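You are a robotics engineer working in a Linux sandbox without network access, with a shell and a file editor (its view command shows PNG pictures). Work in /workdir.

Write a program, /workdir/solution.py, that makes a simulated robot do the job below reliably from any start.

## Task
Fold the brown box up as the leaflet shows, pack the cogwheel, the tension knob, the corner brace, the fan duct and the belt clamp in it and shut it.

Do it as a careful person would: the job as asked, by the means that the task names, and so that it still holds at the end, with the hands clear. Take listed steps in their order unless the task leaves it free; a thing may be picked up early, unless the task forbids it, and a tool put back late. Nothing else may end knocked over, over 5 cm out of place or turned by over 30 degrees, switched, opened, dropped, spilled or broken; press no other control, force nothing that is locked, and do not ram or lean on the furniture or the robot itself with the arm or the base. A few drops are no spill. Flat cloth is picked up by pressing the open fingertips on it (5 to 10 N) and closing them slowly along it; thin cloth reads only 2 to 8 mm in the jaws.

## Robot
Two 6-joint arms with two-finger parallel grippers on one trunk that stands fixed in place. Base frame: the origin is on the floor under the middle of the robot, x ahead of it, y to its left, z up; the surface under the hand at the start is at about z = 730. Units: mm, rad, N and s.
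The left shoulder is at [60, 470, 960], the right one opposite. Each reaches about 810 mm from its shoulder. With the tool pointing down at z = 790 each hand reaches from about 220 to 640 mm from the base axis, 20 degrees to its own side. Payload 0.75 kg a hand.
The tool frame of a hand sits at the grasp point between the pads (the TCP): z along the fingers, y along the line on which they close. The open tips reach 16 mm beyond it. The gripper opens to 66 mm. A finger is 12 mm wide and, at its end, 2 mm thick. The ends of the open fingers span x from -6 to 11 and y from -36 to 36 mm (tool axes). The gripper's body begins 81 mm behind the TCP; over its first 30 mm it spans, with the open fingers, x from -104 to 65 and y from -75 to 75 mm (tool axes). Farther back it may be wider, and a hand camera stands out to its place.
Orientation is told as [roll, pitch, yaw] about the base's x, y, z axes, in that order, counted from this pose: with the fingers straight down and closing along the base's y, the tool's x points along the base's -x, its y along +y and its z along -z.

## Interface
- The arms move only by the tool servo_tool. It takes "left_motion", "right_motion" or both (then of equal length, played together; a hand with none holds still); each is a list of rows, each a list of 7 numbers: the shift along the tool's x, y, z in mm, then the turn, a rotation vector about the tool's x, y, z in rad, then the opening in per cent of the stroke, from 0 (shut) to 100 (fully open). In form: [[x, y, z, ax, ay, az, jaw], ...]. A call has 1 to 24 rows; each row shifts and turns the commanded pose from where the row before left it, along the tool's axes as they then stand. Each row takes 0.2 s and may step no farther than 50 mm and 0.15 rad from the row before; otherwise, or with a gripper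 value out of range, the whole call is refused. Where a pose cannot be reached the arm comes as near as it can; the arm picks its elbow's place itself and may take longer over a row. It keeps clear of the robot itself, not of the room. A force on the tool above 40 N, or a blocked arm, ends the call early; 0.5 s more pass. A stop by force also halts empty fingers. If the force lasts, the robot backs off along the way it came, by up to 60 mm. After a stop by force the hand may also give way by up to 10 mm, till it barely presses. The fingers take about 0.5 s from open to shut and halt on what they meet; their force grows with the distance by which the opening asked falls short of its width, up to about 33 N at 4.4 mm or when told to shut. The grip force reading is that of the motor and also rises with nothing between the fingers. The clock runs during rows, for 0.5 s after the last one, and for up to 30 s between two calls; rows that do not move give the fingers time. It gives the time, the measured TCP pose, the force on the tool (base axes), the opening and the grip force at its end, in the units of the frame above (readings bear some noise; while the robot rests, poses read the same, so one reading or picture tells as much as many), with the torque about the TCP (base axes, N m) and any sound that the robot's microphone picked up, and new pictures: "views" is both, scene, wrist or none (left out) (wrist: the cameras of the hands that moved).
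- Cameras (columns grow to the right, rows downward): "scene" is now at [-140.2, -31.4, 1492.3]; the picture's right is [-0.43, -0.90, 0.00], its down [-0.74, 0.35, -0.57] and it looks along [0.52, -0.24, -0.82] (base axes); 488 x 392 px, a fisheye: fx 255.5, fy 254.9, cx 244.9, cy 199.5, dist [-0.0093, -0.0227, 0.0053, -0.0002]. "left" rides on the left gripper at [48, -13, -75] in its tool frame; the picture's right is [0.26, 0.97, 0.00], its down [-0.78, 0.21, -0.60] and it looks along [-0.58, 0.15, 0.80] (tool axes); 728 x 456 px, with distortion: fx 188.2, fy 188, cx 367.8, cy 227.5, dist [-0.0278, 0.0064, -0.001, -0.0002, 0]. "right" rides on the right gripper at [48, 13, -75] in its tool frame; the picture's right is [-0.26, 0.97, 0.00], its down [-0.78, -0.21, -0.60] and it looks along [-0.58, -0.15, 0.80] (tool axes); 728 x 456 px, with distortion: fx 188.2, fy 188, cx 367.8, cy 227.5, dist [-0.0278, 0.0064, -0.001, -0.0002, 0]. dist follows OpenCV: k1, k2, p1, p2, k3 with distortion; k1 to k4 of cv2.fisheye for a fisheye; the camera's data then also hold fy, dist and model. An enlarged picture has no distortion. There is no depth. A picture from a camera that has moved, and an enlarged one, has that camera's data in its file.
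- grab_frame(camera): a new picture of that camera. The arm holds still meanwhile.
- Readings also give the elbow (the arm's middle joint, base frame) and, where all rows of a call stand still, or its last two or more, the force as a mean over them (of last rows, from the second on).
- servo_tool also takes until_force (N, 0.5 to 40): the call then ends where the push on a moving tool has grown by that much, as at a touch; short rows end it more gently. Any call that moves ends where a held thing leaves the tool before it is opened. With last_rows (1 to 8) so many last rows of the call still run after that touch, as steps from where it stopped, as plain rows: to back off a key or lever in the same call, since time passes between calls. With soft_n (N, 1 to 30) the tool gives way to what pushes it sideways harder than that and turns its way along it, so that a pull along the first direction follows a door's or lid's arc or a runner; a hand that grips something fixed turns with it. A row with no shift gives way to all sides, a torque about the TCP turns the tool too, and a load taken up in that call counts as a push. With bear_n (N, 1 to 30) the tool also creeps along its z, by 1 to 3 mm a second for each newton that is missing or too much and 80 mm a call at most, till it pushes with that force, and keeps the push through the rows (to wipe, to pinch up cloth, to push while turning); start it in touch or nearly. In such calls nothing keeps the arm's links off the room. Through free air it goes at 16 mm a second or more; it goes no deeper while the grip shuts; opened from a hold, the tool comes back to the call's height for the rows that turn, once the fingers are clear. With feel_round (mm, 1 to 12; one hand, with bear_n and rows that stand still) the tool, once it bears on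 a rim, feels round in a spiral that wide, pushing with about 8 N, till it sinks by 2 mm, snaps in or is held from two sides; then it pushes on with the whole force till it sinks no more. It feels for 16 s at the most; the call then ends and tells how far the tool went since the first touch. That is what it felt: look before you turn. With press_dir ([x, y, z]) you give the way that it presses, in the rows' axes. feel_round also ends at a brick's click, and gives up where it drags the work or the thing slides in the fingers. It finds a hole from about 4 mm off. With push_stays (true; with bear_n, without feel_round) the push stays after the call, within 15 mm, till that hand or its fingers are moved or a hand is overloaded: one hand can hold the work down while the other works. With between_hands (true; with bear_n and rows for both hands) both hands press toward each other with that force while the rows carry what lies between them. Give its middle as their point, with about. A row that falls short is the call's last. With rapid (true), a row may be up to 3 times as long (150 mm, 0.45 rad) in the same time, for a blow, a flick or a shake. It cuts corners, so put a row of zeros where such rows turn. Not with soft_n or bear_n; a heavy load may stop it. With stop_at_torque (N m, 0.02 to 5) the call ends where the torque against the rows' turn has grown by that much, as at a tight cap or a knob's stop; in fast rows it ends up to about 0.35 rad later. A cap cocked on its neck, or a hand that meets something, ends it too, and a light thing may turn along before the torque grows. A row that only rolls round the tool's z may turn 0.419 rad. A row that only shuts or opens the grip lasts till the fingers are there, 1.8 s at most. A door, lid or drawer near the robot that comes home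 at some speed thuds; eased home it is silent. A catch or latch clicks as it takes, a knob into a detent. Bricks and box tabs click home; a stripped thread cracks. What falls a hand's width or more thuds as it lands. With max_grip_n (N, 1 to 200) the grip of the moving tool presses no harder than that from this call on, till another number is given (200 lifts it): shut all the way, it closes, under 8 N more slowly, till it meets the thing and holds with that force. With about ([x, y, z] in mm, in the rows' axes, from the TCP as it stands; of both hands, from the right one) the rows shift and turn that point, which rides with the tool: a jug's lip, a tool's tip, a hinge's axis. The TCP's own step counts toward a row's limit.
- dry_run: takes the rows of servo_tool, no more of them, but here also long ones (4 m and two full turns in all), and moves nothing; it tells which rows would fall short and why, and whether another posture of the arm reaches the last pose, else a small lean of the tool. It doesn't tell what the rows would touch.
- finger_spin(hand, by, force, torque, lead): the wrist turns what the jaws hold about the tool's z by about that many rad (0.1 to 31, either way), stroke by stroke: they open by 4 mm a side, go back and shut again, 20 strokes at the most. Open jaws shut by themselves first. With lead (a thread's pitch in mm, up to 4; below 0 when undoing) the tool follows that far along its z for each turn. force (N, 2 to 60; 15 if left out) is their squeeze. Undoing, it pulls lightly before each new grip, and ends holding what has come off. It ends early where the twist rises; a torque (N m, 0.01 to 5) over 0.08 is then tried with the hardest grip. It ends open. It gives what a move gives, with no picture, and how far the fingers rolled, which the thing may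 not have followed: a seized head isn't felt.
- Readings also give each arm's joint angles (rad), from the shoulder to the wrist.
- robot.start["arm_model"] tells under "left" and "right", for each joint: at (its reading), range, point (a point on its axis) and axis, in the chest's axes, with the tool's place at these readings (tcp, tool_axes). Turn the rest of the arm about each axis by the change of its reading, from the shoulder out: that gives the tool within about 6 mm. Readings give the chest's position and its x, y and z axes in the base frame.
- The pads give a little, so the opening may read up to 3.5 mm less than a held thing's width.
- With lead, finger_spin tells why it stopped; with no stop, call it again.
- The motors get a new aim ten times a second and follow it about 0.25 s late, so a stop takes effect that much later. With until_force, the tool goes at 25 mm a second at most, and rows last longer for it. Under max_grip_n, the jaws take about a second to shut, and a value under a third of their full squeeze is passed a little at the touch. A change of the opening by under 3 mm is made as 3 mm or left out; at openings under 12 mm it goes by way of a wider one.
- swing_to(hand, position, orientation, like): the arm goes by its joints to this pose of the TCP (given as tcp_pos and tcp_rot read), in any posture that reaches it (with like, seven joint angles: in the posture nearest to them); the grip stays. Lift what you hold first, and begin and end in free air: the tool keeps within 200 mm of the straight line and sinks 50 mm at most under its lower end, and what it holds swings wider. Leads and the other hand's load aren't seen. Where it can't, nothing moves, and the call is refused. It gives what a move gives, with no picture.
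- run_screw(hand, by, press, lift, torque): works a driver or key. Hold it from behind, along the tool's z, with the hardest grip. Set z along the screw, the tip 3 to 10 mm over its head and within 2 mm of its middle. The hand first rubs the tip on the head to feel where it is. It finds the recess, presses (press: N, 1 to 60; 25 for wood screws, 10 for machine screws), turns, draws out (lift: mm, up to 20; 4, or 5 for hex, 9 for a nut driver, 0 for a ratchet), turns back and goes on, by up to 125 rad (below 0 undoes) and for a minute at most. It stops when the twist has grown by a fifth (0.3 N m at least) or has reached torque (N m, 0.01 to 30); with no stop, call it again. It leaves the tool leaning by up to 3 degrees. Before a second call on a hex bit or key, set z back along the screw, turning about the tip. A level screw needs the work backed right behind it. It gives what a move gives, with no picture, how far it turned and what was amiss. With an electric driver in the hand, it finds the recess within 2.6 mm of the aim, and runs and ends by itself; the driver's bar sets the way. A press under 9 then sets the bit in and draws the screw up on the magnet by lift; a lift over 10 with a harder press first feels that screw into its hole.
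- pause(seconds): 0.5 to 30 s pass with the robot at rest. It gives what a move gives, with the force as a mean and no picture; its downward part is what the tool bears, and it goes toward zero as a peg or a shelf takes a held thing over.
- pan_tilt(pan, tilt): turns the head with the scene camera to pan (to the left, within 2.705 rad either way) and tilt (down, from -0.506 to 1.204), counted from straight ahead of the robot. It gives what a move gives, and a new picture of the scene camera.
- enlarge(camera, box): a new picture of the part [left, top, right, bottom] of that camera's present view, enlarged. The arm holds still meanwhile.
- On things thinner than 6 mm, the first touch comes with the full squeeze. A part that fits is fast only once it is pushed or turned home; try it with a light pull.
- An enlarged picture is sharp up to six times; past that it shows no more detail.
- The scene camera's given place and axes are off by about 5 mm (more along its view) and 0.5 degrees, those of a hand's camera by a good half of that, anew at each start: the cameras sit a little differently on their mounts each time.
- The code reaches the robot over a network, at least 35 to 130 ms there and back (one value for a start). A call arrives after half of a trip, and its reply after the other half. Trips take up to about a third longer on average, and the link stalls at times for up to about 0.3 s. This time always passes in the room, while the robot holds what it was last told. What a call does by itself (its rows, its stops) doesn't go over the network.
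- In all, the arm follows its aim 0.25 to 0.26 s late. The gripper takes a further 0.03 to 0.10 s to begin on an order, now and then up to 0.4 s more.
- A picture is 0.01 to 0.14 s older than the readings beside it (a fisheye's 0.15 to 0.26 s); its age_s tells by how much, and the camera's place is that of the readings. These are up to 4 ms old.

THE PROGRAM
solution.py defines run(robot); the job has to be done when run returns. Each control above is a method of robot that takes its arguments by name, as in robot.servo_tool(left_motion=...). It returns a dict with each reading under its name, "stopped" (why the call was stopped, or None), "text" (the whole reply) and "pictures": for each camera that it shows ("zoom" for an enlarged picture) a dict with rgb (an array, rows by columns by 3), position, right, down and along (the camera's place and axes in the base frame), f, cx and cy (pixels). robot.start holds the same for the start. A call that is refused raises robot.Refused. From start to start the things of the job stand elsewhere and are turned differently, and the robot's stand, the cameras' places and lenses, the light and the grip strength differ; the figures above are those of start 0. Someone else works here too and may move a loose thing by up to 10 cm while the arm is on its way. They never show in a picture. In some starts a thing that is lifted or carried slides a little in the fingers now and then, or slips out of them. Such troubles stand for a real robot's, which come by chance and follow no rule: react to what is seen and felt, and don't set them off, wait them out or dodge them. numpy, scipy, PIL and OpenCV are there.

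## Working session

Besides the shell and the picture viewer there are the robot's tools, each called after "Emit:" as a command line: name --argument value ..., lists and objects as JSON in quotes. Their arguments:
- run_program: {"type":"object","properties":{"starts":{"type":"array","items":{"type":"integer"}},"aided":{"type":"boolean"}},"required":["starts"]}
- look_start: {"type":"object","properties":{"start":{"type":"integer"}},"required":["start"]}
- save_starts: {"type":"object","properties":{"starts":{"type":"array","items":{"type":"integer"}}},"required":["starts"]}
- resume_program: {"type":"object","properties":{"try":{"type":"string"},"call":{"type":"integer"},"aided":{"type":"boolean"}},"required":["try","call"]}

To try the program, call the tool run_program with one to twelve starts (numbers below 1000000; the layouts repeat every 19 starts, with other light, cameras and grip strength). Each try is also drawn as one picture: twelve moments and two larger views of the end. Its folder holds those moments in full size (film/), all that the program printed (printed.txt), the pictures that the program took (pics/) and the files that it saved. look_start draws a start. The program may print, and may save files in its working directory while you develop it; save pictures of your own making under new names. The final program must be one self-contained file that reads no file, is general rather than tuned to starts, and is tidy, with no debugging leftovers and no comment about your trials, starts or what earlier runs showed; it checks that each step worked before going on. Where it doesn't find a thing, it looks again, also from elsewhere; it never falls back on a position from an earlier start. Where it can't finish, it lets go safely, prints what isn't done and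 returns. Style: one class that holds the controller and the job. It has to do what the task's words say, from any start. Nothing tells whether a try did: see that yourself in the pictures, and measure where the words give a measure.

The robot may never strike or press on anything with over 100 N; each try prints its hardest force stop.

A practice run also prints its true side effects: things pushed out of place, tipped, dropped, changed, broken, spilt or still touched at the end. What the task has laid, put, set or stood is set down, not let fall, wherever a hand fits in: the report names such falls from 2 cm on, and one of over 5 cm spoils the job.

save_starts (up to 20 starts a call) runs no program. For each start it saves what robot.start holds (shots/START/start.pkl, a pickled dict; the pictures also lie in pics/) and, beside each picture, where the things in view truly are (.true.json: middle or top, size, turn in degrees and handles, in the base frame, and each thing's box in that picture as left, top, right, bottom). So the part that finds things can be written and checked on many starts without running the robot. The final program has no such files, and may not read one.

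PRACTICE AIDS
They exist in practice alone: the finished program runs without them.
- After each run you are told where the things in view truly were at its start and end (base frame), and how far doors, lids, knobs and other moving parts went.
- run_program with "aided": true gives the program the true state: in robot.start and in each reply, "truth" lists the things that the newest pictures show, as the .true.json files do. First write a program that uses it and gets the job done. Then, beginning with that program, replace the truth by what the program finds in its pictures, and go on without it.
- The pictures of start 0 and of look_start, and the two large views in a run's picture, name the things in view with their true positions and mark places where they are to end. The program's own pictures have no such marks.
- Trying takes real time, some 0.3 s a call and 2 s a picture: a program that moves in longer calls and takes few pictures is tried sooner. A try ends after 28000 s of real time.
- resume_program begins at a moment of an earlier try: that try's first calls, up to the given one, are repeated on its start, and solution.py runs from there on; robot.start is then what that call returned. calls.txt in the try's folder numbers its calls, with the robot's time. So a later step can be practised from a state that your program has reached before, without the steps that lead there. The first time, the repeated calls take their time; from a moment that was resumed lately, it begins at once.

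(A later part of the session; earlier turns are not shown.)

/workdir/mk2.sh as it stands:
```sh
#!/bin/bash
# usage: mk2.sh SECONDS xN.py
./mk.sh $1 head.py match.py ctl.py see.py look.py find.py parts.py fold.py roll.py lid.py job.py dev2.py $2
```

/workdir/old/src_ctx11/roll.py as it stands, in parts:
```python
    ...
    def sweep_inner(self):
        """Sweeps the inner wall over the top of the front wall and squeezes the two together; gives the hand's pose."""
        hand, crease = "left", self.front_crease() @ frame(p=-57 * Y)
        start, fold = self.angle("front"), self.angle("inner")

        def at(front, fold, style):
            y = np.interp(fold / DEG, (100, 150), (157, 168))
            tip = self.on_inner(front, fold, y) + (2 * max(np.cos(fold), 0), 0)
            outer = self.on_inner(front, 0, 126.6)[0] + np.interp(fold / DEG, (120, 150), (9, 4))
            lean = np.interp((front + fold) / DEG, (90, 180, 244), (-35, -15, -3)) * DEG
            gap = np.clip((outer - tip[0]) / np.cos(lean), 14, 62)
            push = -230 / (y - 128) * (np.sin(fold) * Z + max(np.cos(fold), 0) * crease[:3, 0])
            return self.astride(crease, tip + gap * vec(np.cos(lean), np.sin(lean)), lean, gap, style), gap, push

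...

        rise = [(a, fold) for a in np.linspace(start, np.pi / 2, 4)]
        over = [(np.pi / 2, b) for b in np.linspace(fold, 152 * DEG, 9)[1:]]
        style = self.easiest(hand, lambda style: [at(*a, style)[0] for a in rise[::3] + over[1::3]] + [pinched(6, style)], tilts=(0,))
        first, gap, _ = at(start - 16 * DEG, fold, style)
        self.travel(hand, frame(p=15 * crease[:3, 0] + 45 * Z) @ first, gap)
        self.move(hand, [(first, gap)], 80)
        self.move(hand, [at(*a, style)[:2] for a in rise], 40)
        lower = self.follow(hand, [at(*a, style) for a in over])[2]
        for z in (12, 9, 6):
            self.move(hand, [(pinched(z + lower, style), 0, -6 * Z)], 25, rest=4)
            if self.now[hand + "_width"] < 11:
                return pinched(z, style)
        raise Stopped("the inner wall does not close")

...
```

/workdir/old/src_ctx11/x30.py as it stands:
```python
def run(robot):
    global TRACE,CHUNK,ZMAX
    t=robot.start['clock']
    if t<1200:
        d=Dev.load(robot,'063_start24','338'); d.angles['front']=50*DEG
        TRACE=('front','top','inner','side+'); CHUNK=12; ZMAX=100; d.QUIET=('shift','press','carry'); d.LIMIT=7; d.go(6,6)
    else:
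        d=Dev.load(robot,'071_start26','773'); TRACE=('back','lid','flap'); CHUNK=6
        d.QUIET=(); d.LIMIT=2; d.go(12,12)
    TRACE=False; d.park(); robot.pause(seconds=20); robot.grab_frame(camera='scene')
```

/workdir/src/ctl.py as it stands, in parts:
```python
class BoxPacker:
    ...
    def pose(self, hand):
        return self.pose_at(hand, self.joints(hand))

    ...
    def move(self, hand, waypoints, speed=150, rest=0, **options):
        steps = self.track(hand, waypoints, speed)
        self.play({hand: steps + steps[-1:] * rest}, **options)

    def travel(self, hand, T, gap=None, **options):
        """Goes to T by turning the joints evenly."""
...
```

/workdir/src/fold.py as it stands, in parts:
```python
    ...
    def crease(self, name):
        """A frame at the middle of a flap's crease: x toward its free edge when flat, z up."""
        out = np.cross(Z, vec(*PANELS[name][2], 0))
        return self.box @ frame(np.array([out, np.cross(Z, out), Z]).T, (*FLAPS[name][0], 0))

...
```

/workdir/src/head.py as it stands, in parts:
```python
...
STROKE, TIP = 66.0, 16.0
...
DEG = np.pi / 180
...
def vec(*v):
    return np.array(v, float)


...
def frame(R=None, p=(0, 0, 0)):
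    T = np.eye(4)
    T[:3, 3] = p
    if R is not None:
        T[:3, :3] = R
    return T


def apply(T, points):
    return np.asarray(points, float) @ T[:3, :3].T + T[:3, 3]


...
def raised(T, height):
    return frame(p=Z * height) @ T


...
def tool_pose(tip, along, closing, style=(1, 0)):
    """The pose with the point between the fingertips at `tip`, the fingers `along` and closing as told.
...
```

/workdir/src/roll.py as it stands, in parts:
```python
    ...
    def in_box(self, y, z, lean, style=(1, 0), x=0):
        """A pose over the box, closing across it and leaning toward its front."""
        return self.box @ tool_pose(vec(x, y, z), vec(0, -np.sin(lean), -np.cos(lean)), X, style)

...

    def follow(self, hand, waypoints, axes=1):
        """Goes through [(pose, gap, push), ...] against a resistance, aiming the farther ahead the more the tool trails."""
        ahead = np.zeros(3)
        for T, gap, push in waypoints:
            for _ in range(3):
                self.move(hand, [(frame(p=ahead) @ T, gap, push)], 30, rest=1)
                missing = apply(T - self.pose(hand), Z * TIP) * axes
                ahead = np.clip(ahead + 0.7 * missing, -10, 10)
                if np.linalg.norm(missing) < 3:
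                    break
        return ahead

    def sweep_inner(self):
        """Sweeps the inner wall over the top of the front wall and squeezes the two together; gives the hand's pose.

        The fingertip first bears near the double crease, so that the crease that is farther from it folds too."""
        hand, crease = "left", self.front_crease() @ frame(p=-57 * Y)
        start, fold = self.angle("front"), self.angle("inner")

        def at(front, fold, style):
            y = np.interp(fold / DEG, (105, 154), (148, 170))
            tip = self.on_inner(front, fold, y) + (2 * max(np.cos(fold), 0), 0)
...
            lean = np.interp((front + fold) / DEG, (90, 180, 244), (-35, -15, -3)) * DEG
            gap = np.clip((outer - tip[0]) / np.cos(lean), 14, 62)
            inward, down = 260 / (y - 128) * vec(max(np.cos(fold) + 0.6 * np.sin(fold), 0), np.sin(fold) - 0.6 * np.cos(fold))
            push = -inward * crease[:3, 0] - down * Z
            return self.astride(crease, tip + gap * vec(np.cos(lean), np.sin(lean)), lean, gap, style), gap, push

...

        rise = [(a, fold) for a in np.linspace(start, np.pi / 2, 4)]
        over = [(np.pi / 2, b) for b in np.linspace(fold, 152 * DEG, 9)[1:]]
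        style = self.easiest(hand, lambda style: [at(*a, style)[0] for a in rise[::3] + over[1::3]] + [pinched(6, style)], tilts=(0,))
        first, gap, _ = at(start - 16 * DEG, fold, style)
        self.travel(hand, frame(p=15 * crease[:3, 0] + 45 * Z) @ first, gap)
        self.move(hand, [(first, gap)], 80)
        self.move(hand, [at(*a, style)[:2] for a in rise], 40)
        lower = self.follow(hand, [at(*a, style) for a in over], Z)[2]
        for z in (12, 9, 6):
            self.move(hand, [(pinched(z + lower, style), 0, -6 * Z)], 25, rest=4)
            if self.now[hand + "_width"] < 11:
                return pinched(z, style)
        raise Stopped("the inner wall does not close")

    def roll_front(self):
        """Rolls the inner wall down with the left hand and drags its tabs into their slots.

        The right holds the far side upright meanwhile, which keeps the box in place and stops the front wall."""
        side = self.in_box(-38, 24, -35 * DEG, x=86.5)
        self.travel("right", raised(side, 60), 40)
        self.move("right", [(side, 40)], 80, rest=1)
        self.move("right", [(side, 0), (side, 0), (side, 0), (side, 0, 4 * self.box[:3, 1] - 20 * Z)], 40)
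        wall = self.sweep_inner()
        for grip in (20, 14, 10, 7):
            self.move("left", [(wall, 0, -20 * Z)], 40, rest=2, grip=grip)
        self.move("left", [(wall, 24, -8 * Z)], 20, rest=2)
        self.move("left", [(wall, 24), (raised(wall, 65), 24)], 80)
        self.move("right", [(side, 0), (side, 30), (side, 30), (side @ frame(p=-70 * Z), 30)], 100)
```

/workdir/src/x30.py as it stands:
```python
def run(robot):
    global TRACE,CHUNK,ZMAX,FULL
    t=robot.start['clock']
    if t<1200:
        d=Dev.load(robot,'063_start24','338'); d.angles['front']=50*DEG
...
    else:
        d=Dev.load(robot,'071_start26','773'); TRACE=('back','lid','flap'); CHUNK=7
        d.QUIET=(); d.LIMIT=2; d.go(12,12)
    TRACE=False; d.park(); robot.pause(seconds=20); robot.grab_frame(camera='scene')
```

```bash
cd /workdir; cut -c1-200 runs/079_start0/log.txt | head -70
```

```text
left flip 1 [-1.  0.  0.] [ 0.9  1.   0.8 -0.   1.3  0.9] 0.025973096626342382
Y+30 [ 1.3  0.4  1.8 -0.6  1.   1.7] 120:-10o 90:-50o 60:-50o 30:0o 0:-100b
Y-25 [ 1.3  0.4  1.7 -0.5  1.  -1.6] 120:-10o 90:ok 60:ok 30:ok 0:-80b
X+20 no ik
X+30 no ik
X+25b [ 1.3  0.2  2.  -0.6  0.5 -3. ] 120:-90j 90:-70j 60:-50j 30:-30j 0:-100b
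X+10b [1.1 0.2 2.1 0.6 0.3 2.2] 120:-10o 90:-10o 60:ok 30:ok 0:ok
X-25 [ 1.3  0.4  1.7 -0.5  1.   0. ] 120:-40o 90:-40o 60:ok 30:ok 0:-100b
left flip -1 [1. 0. 0.] [ 0.9  1.   0.8 -0.   1.3 -2.3] 0.0682746829813514
Y+30 [ 1.3  0.4  1.8 -0.6  1.   1.7] 120:-50o 90:-50o 60:-40o 30:0o 0:-100b
Y-25 [ 1.3  0.4  1.7 -0.5  1.  -1.6] 120:ok 90:ok 60:ok 30:ok 0:-80b
X+20 no ik
X+30 no ik
X+25b [ 1.3  0.2  2.  -0.6  0.5 -3. ] 120:-90j 90:-70j 60:-50j 30:-30j 0:-100b
X+10b [1.1 0.2 2.1 0.6 0.3 2.2] 120:-10o 90:ok 60:ok 30:ok 0:ok
X-25 [ 1.3  0.4  1.7 -0.5  1.   0. ] 120:-40o 90:0o 60:ok 30:ok 0:-100b
```

```bash
cd /workdir
python3 - <<'EOF'
s=open('src/roll.py').read()
s=s.replace("y = np.interp(fold / DEG, (105, 154), (148, 170))","y = np.interp(fold / DEG, (100, 150), (155, 168))")
s=s.replace('''            inward, down = 260 / (y - 128) * vec(max(np.cos(fold) + 0.6 * np.sin(fold), 0), np.sin(fold) - 0.6 * np.cos(fold))
            push = -inward * crease[:3, 0] - down * Z
''','''            push = -230 / (y - 128) * (np.sin(fold) * Z + max(np.cos(fold), 0) * crease[:3, 0])
''')
s=s.replace("for a in over], Z)[2]","for a in over])[2]")
s=s.replace("def follow(self, hand, waypoints, axes=1)","def follow(self, hand, waypoints)").replace("Z * TIP) * axes","Z * TIP)").replace("-10, 10)","-9, 9)")
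s=s.replace(''' gives the hand's pose.

        The fingertip first bears near the double crease, so that the crease that is farther from it folds too."""''',''' gives the hand's pose."""''')
i=s.index("    def roll_front")
s=s[:i]+'''    def seat_tabs(self):
        """Presses on the inner edge of the front wall's top, beside the left hand, harder and harder till the tabs click."""
        y = apply(np.linalg.inv(self.box) @ self.pose("left"), (0, 0, -20))[1] - 1
        top = self.box @ tool_pose(vec(-60, y, 51), vec(np.sin(23 * DEG), 0, -np.cos(23 * DEG)), X, (-1, 0))
        aside = frame(p=70 * Z - 130 * self.box[:3, 1]) @ top
        self.travel("right", aside, 0)
        self.move("right", [(raised(top, 30), 0), (raised(top, 8), 0)], 80, rest=1)
        for force in (2, 10, 17, 22, 26, 30, 33):
            if self.clicks < 2:
                self.move("right", [(top, 0, -force * Z)], 20, rest=2)
        self.move("right", [(top, 0), (raised(top, 30), 0), (aside, 0)], 80)

    def roll_front(self):
        """Rolls the inner wall down with the left hand and gets its tabs into their slots.

        The right holds the far side upright meanwhile, which keeps the box in place and stops the front wall."""
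        side = self.in_box(-38, 24, -35 * DEG, x=86.5)
        self.travel("right", raised(side, 60), 40)
        self.move("right", [(side, 40)], 80, rest=1)
        self.move("right", [(side, 0), (side, 0), (side, 0), (side, 0, -10 * Z)], 40)
        wall = self.sweep_inner()
        self.move("left", [(wall, 0, -19 * Z)], 40, rest=2, grip=11)
        self.move("right", [(side, 0), (side, 30), (side, 30), (side @ frame(p=-90 * Z), 30)], 100)
        if self.clicks < 2:
            self.seat_tabs()
        self.move("left", [(wall, 24, -8 * Z)], 20, rest=2)
        self.move("left", [(wall, 24), (raised(wall, 65), 24)], 80)
'''
open('src/roll.py','w').write(s)
EOF
python3 m3.py | head -5; ./mk2.sh 3000 x30.py
```

```text
roll_front 0 0 ok n 29 near [16. 24.] plate [ 0. 25.] low [32.  2.] {'right': 1.19, 'left': 0.83}
roll_front 15 15 ok n 29 near [15. 26.] plate [15. 25.] low [31.  2.] {'right': 1.04, 'left': 0.84}
roll_front -15 -15 ok n 29 near [16. 24.] plate [-14.  25.] low [34.  2.] {'right': 1.23, 'left': 0.8}
roll_front 15 -15 ok n 29 near [17. 24.] plate [15. 25.] low [32.  2.] {'right': 1.23, 'left': 0.54}
roll_front -15 15 ok n 29 near [15. 26.] plate [-14.  25.] low [32.  2.] {'right': 1.12, 'left': 1.02}
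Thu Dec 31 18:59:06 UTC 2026
```

Emit:
resume_program --try "063_start24" --call 338 --aided true

```text
start 24: the program ran to its end; ended at 1076 s after 79 calls; force stops 0; side effects: none; picture: runs/080_start24/film.png
truly, at the start (base frame, mm): brown box middle [335.0, -94.0, 731.0], turned 172.0 degrees; cogwheel middle [511.0, 274.0, 738.0], turned -123.0 degrees; brown box inside top [335.0, -95.0, 733.0], turned 172.0 degrees; tension knob middle [527.0, 43.0, 738.0], turned 127.0 degrees; corner brace middle [401.0, 141.0, 739.0], turned -25.0 degrees; fan duct middle [302.0, 245.0, 738.0], turned 179.0 degrees; belt clamp middle [587.0, 135.0, 738.0], turned -148.0 degrees; bed arm middle [482.0, 424.0, 744.0], turned -88.0 degrees; bed spacer middle [390.0, 375.0, 738.0], turned -90.0 degrees; bed spacer middle [390.0, 425.0, 738.0], turned -90.0 degrees; bed spacer middle [390.0, 475.0, 738.0], turned -90.0 degrees; top bearing middle [325.0, 360.0, 735.0], turned -90.0 degrees; bed plate middle [315.0, 445.0, 734.0], turned -94.0 degrees; lift leaflet middle [689.0, 540.0, 863.0], turned -90.0 degrees; hand knob middle [265.0, 360.0, 739.0], turned -90.0 degrees; brown box right side middle [227.0, -77.0, 731.0], turned to -0.0 degrees (shut 90.0, open 0.0)
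truly, at the end (base frame, mm): brown box middle [368.0, -49.0, 732.0], turned 179.0 degrees; cogwheel middle [511.0, 274.0, 738.0], turned -123.0 degrees; brown box inside top [368.0, -51.0, 733.0], turned 179.0 degrees; tension knob middle [527.0, 43.0, 738.0], turned 127.0 degrees; corner brace middle [401.0, 141.0, 739.0], turned -25.0 degrees; fan duct middle [302.0, 245.0, 738.0], turned 179.0 degrees; belt clamp middle [587.0, 135.0, 738.0], turned -148.0 degrees; top bearing middle [325.0, 360.0, 735.0], turned -90.0 degrees; bed spacer middle [390.0, 375.0, 738.0], turned -90.0 degrees; bed spacer middle [390.0, 425.0, 738.0], turned -90.0 degrees; bed plate middle [315.0, 445.0, 734.0], turned -94.0 degrees; hand knob middle [265.0, 360.0, 739.0], turned -90.0 degrees; bed spacer middle [390.0, 475.0, 738.0], turned -90.0 degrees; brown box lid flap middle [365.0, -347.0, 732.0], turned to 0.2 degrees (shut 90.0, open 0.0); bed arm middle [482.0, 424.0, 744.0], turned -88.0 degrees; brown box lid middle [366.0, -253.0, 731.0], turned to 0.0 degrees (shut 90.0, open 0.0)
truly, parts that move: brown box right side turns from 90 (shut) to 0 (open) degrees: -0 at the start, -0 to 87.9 on the way, 85.2 at the end; brown box inner wall turns from 90 (shut) to 0 (open) degrees: 19.9 at the start, 19.8 to 122.8 on the way, 71.7 at the end; brown box wall top turns from 90 (shut) to 0 (open) degrees: 2.6 at the start, 2.5 to 61.2 on the way, 33.9 at the end; brown box left front ear turns from 90 (shut) to 0 (open) degrees: 89.4 at the start, 88.1 to 90.3 on the way, 88.1 at the end; brown box front wall turns from 90 (shut) to 0 (open) degrees: 48.2 at the start, 47.4 to 90.6 on the way, 51.8 at the end; brown box right front ear turns from 90 (shut) to 0 (open)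 degrees: 89.3 at the start, 88.2 to 91.6 on the way, 88.2 at the end; brown box left side turns from 90 (shut) to 0 (open) degrees: 84.7 at the start, 84.7 to 90.6 on the way, 84.8 at the end; brown box back wall turns from 90 (shut) to 0 (open) degrees: -0 at the start, -0.5 to 1.6 on the way, -0.1 at the end
```

```bash
cd /workdir; cut -c1-200 runs/080_start24/log.txt | awk 'NR<5 || NR>20' | head -50
```

```text
== 6 the front wall (call 338)
   > 342 shift 
355 t939 inner (372,-47,0.1) [51,4,9]true[48,2,20]
   > 355 roll_front 
     375l 94,27|49,35 w45 F-14,2  90,14,109,90
     376l 92,28|49,33 w43 F13,7  91,14,112,90
     377l 91,23|51,28 w40 F-1,7  90,16,116,90
     378l 85,19|52,22 w34 F11,9 (371,-46,-1.0) 90,20,119,90
     379l 88,16|54,19 w34 F-19,5  90,25,121,90
     380l 89,16|55,19 w34 F-0,-0  90,24,123,90
     381l 83,14|75,14 w8 F20,20 (372,-46,-1.0) 91,58,122,91
     382l 83,11|75,11 w9 F-17,15  91,60,120,91
   :: 386 ['right hand out of reach, approached as far as the arm can: row 9 (row 9: the arm would meet the other arm; short by 15.0 mm and 0.0 rad)']
     386r 60,86|60,86 w0 F-16,-0 (371,-45,-1.0) 90,61,118,91
   STOP roll_front self.seat_tabs() out of reach
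   :: 390 ['right hand out of reach, approached as far as the arm can: row 2 (row 2: the arm would meet the other arm; short by 41.0 mm and 0.122 rad)']
   STEP STOPPED Stopped('out of reach') ['told', 'fold_front', 'bring_to', 'glance', 'views_of', 'park', 'travel', 'play', 'play']
   :: 394 ['right hand out of reach, approached as far as the arm can: row 1 (row 1: the arm would meet the other arm; short by 15.0 mm and 0.035 rad)']
   STEP STOPPED Stopped('out of reach') ['told', 'fold_front', 'bring_to', 'glance', 'views_of', 'park', 'travel', 'play', 'play']
   :: 400 ['heard: thud']
   ?? locate 401 q 0.91 moved 47 (386,-3,2.6)
   > 402 shift 
414 t1048 inner (368,-44,0.0) [51,72,31]true[52,34,72]
FAILED Unfinished('limit') ['told:try: f()', 'fold_front:self.attempt(self.roll_front)', "attempt:if s.LIMIT<0: raise Unfinished('limit')"]
```

```bash
cd /workdir && ls && wc -l src/*.py
```

```text
R.pkl
__pycache__
a1.py
a10.py
a11.py
a12.py
a13.py
a2.py
a3.py
a4.py
a5.py
a6.py
a7.py
a8.py
a9.py
b1.py
c1.py
c2.py
c3.py
c4.py
calfit.pkl
d1.py
d10.py
d11.py
d12.py
d13.py
d14.py
d2.py
d3.py
d4.py
d5.py
d6.py
d7.py
d8.py
d9.py
lay.py
lg
m2.py
m3.py
m4.py
mk.sh
mk2.sh
mock0.py
mock1.py
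old
pics
plot.py
pr
runs
sheet.py
shots
solution.py
src
start0
t2.py
t5.py
tools.py
v
vw.py
    53 src/base.py
   205 src/ctl.py
    67 src/dev.py
   104 src/dev2.py
    28 src/e1.py
    40 src/e2.py
    69 src/find.py
    53 src/fit0.py
   152 src/fold.py
   334 src/head.py
   120 src/job.py
    20 src/lev.py
    83 src/lid.py
    51 src/look.py
    85 src/match.py
   172 src/parts.py
   135 src/roll.py
   189 src/see.py
    33 src/vis.py
    19 src/x1.py
     9 src/x10.py
     5 src/x11.py
     9 src/x12.py
     8 src/x13.py
    35 src/x14.py
    17 src/x15.py
    12 src/x16.py
    33 src/x17.py
     5 src/x18.py
    14 src/x19.py
    21 src/x2.py
     8 src/x20.py
     3 src/x21.py
     4 src/x22.py
     7 src/x23.py
     4 src/x24.py
     2 src/x25.py
    11 src/x26.py
    10 src/x27.py
     6 src/x28.py
     8 src/x29.py
    23 src/x3.py
    10 src/x30.py
    26 src/x31.py
    21 src/x4.py
    18 src/x5.py
    28 src/x6.py
    17 src/x7.py
     7 src/x8.py
     8 src/x9.py
    33 src/y1.py
  2434 total
```

```bash
cd /workdir && cat src/roll.py && cat src/x30.py && cat mk2.sh
```

```text
    def shift(self, goal):
        """Slides the box to `goal` by its far side wall."""
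        hand, push = "right", -3 * Z

        def at(s, style, x=86.5):
            return blend(self.box, goal, s) @ tool_pose(vec(x, 0, 27), -Z, X, style)

        style = self.easiest(hand, lambda style: [at(s, style) for s in (0, 0.5, 1)])
        T, end = at(0, style), at(1, style)
        self.travel(hand, raised(at(0, style, 92), 60), 50)
        self.move(hand, [(at(0, style, 92), 50)], 80, rest=1)
        self.move(hand, [(T, 24), (T, 0), (T, 0), (T, 0), (T, 0, push)], 40)
        self.move(hand, [(at(s, style), 0, push) for s in np.linspace(0, 1, 5)[1:]], 60, rest=1)
        self.box = goal
        self.move(hand, [(end, 30), (end, 30), (raised(end, 60), 30)], 100)

    def in_box(self, y, z, lean, style=(1, 0), x=0):
        """A pose over the box, closing across it and leaning toward its front."""
        return self.box @ tool_pose(vec(x, y, z), vec(0, -np.sin(lean), -np.cos(lean)), X, style)

    def pin(self, hand, T, gap, force):
        """Sets the fingertips down at T and leaves them pressing."""
        self.travel(hand, raised(T, 70), gap)
        self.move(hand, [(raised(T, 8), gap)], 100)
        self.move(hand, [(T, gap), (T, gap, -force * Z)], 30, rest=3)

    def unpin(self, hand):
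        T = self.pose_at(hand, self.aim[hand])
        self.move(hand, [(T, None), (T @ frame(p=-70 * Z), None)], 100)

    def press(self, y, z, force):
        """Presses on the box from above with both fingertips, wide apart."""
        style = self.easiest("right", lambda style: [self.in_box(y, z + up, 0, style) for up in (0, 70)], tilts=(0, 10, -10, 20, -20))
        self.pin("right", self.in_box(y, z, 0, style), 60, force)
        self.unpin("right")

    def front_crease(self):
        return self.box @ frame(np.array([Y, -X, Z]).T, (0, 81.5, 0))

    @staticmethod
    def on_inner(front, fold, y):
        """(x, z) from the front crease of a point on the inner wall's outer face."""
        return apply(panel_frames(front_angles(front, fold))["inner"], (0, y, 0))[1:] - (81.5, 0)

    def lift_front(self):
        """Gets a finger under the raised edge of the inner wall and bends the front wall up with it."""
        hand, crease, gap = "left", self.front_crease(), 56
        edge = self.on_inner(self.angle("front"), self.angle("inner"), 176)
        arc = [self.on_inner(a * DEG, 22 * DEG, 156) for a in np.linspace(25, 92, 8)]
        style = self.easiest(hand, lambda style: [self.astride(crease, tip, -40 * DEG, gap, style) for tip in (edge, arc[4], arc[-1])])

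        def at(tip):
            return self.astride(crease, tip, -40 * DEG, gap, style), gap

        self.pin("right", self.in_box(-40, CARD, -0.5), 8, 24)
        self.travel(hand, *at((edge[0] + 15, 60)))
        self.move(hand, [at((edge[0] + 10, 8))], rest=1)
        self.move(hand, [at((edge[0] + 8, 1.5)) + (-3 * Z,), at((edge[0] - 0.8 * edge[1] - 2, 1.5))], 25, rest=1)
        self.move(hand, [at((edge[0] - 17, max(22, edge[1] + 5)))], 30)
        self.move(hand, [at(tip) for tip in arc if tip[1] > edge[1]], 40)
        self.now = self.robot.pause(seconds=4)
        self.move(hand, [at(arc[5]), at(arc[3]), at((90, 70)), at((100, 120))], 60)
        self.unpin("right")

    def follow(self, hand, waypoints):
        """Goes through [(pose, gap, push), ...] against a resistance, aiming the farther ahead the more the tool trails."""
        ahead = np.zeros(3)
        for T, gap, push in waypoints:
            for _ in range(3):
                self.move(hand, [(frame(p=ahead) @ T, gap, push)], 30, rest=1)
                missing = apply(T - self.pose(hand), Z * TIP)
                ahead = np.clip(ahead + 0.7 * missing, -9, 9)
                if np.linalg.norm(missing) < 3:
                    break
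        return ahead

    def sweep_inner(self):
        """Sweeps the inner wall over the top of the front wall and squeezes the two together; gives the hand's pose."""
        hand, crease = "left", self.front_crease() @ frame(p=-57 * Y)
        start, fold = self.angle("front"), self.angle("inner")

        def at(front, fold, style):
            y = np.interp(fold / DEG, (100, 150), (155, 168))
            tip = self.on_inner(front, fold, y) + (2 * max(np.cos(fold), 0), 0)
            outer = self.on_inner(front, 0, 126.6)[0] + np.interp(fold / DEG, (120, 150), (12, 7))
            lean = np.interp((front + fold) / DEG, (90, 180, 244), (-35, -15, -3)) * DEG
            gap = np.clip((outer - tip[0]) / np.cos(lean), 14, 62)
            push = -230 / (y - 128) * (np.sin(fold) * Z + max(np.cos(fold), 0) * crease[:3, 0])
            return self.astride(crease, tip + gap * vec(np.cos(lean), np.sin(lean)), lean, gap, style), gap, push

        def pinched(z, style):
            return self.astride(crease, (1.5, z), 0, 10, style)

        rise = [(a, fold) for a in np.linspace(start, np.pi / 2, 4)]
        over = [(np.pi / 2, b) for b in np.linspace(fold, 152 * DEG, 9)[1:]]
        style = self.easiest(hand, lambda style: [at(*a, style)[0] for a in rise[::3] + over[1::3]] + [pinched(6, style)], tilts=(0,))
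        first, gap, _ = at(start - 16 * DEG, fold, style)
        self.travel(hand, frame(p=15 * crease[:3, 0] + 45 * Z) @ first, gap)
        self.move(hand, [(first, gap)], 80)
        self.move(hand, [at(*a, style)[:2] for a in rise], 40)
        lower = self.follow(hand, [at(*a, style) for a in over])[2]
        for z in (12, 9, 6):
            self.move(hand, [(pinched(z + lower, style), 0, -6 * Z)], 25, rest=4)
            if self.now[hand + "_width"] < 11:
                return pinched(z, style)
        raise Stopped("the inner wall does not close")

    def seat_tabs(self):
        """Presses on the inner edge of the front wall's top, beside the left hand, harder and harder till the tabs click."""
        y = apply(np.linalg.inv(self.box) @ self.pose("left"), (0, 0, -20))[1] - 1
        top = self.box @ tool_pose(vec(-60, y, 51), vec(np.sin(23 * DEG), 0, -np.cos(23 * DEG)), X, (-1, 0))
        aside = frame(p=70 * Z - 130 * self.box[:3, 1]) @ top
        self.travel("right", aside, 0)
        self.move("right", [(raised(top, 30), 0), (raised(top, 8), 0)], 80, rest=1)
        for force in (2, 10, 17, 22, 26, 30, 33):
            if self.clicks < 2:
                self.move("right", [(top, 0, -force * Z)], 20, rest=2)
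        self.move("right", [(top, 0), (raised(top, 30), 0), (aside, 0)], 80)

    def roll_front(self):
        """Rolls the inner wall down with the left hand and gets its tabs into their slots.

        The right holds the far side upright meanwhile, which keeps the box in place and stops the front wall."""
        side = self.in_box(-38, 24, -35 * DEG, x=86.5)
        self.travel("right", raised(side, 60), 40)
        self.move("right", [(side, 40)], 80, rest=1)
        self.move("right", [(side, 0), (side, 0), (side, 0), (side, 0, -10 * Z)], 40)
        wall = self.sweep_inner()
        self.move("left", [(wall, 0, -19 * Z)], 40, rest=2, grip=11)
        self.move("right", [(side, 0), (side, 30), (side, 30), (side @ frame(p=-90 * Z), 30)], 100)
        if self.clicks < 2:
            self.seat_tabs()
        self.move("left", [(wall, 24, -8 * Z)], 20, rest=2)
        self.move("left", [(wall, 24), (raised(wall, 65), 24)], 80)
def run(robot):
    global TRACE,CHUNK,ZMAX,FULL
    t=robot.start['clock']
    if t<1200:
        d=Dev.load(robot,'063_start24','338'); d.angles['front']=50*DEG
        TRACE=('front','top','inner','side+'); CHUNK=12; ZMAX=100; d.QUIET=('shift','press','carry'); d.LIMIT=3; d.go(6,6)
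    else:
        d=Dev.load(robot,'071_start26','773'); TRACE=('back','lid','flap'); CHUNK=7
        d.QUIET=(); d.LIMIT=2; d.go(12,12)
    TRACE=False; d.park(); robot.pause(seconds=20); robot.grab_frame(camera='scene')
#!/bin/bash
# usage: mk2.sh SECONDS xN.py
./mk.sh $1 head.py match.py ctl.py see.py look.py find.py parts.py fold.py roll.py lid.py job.py dev2.py $2
```

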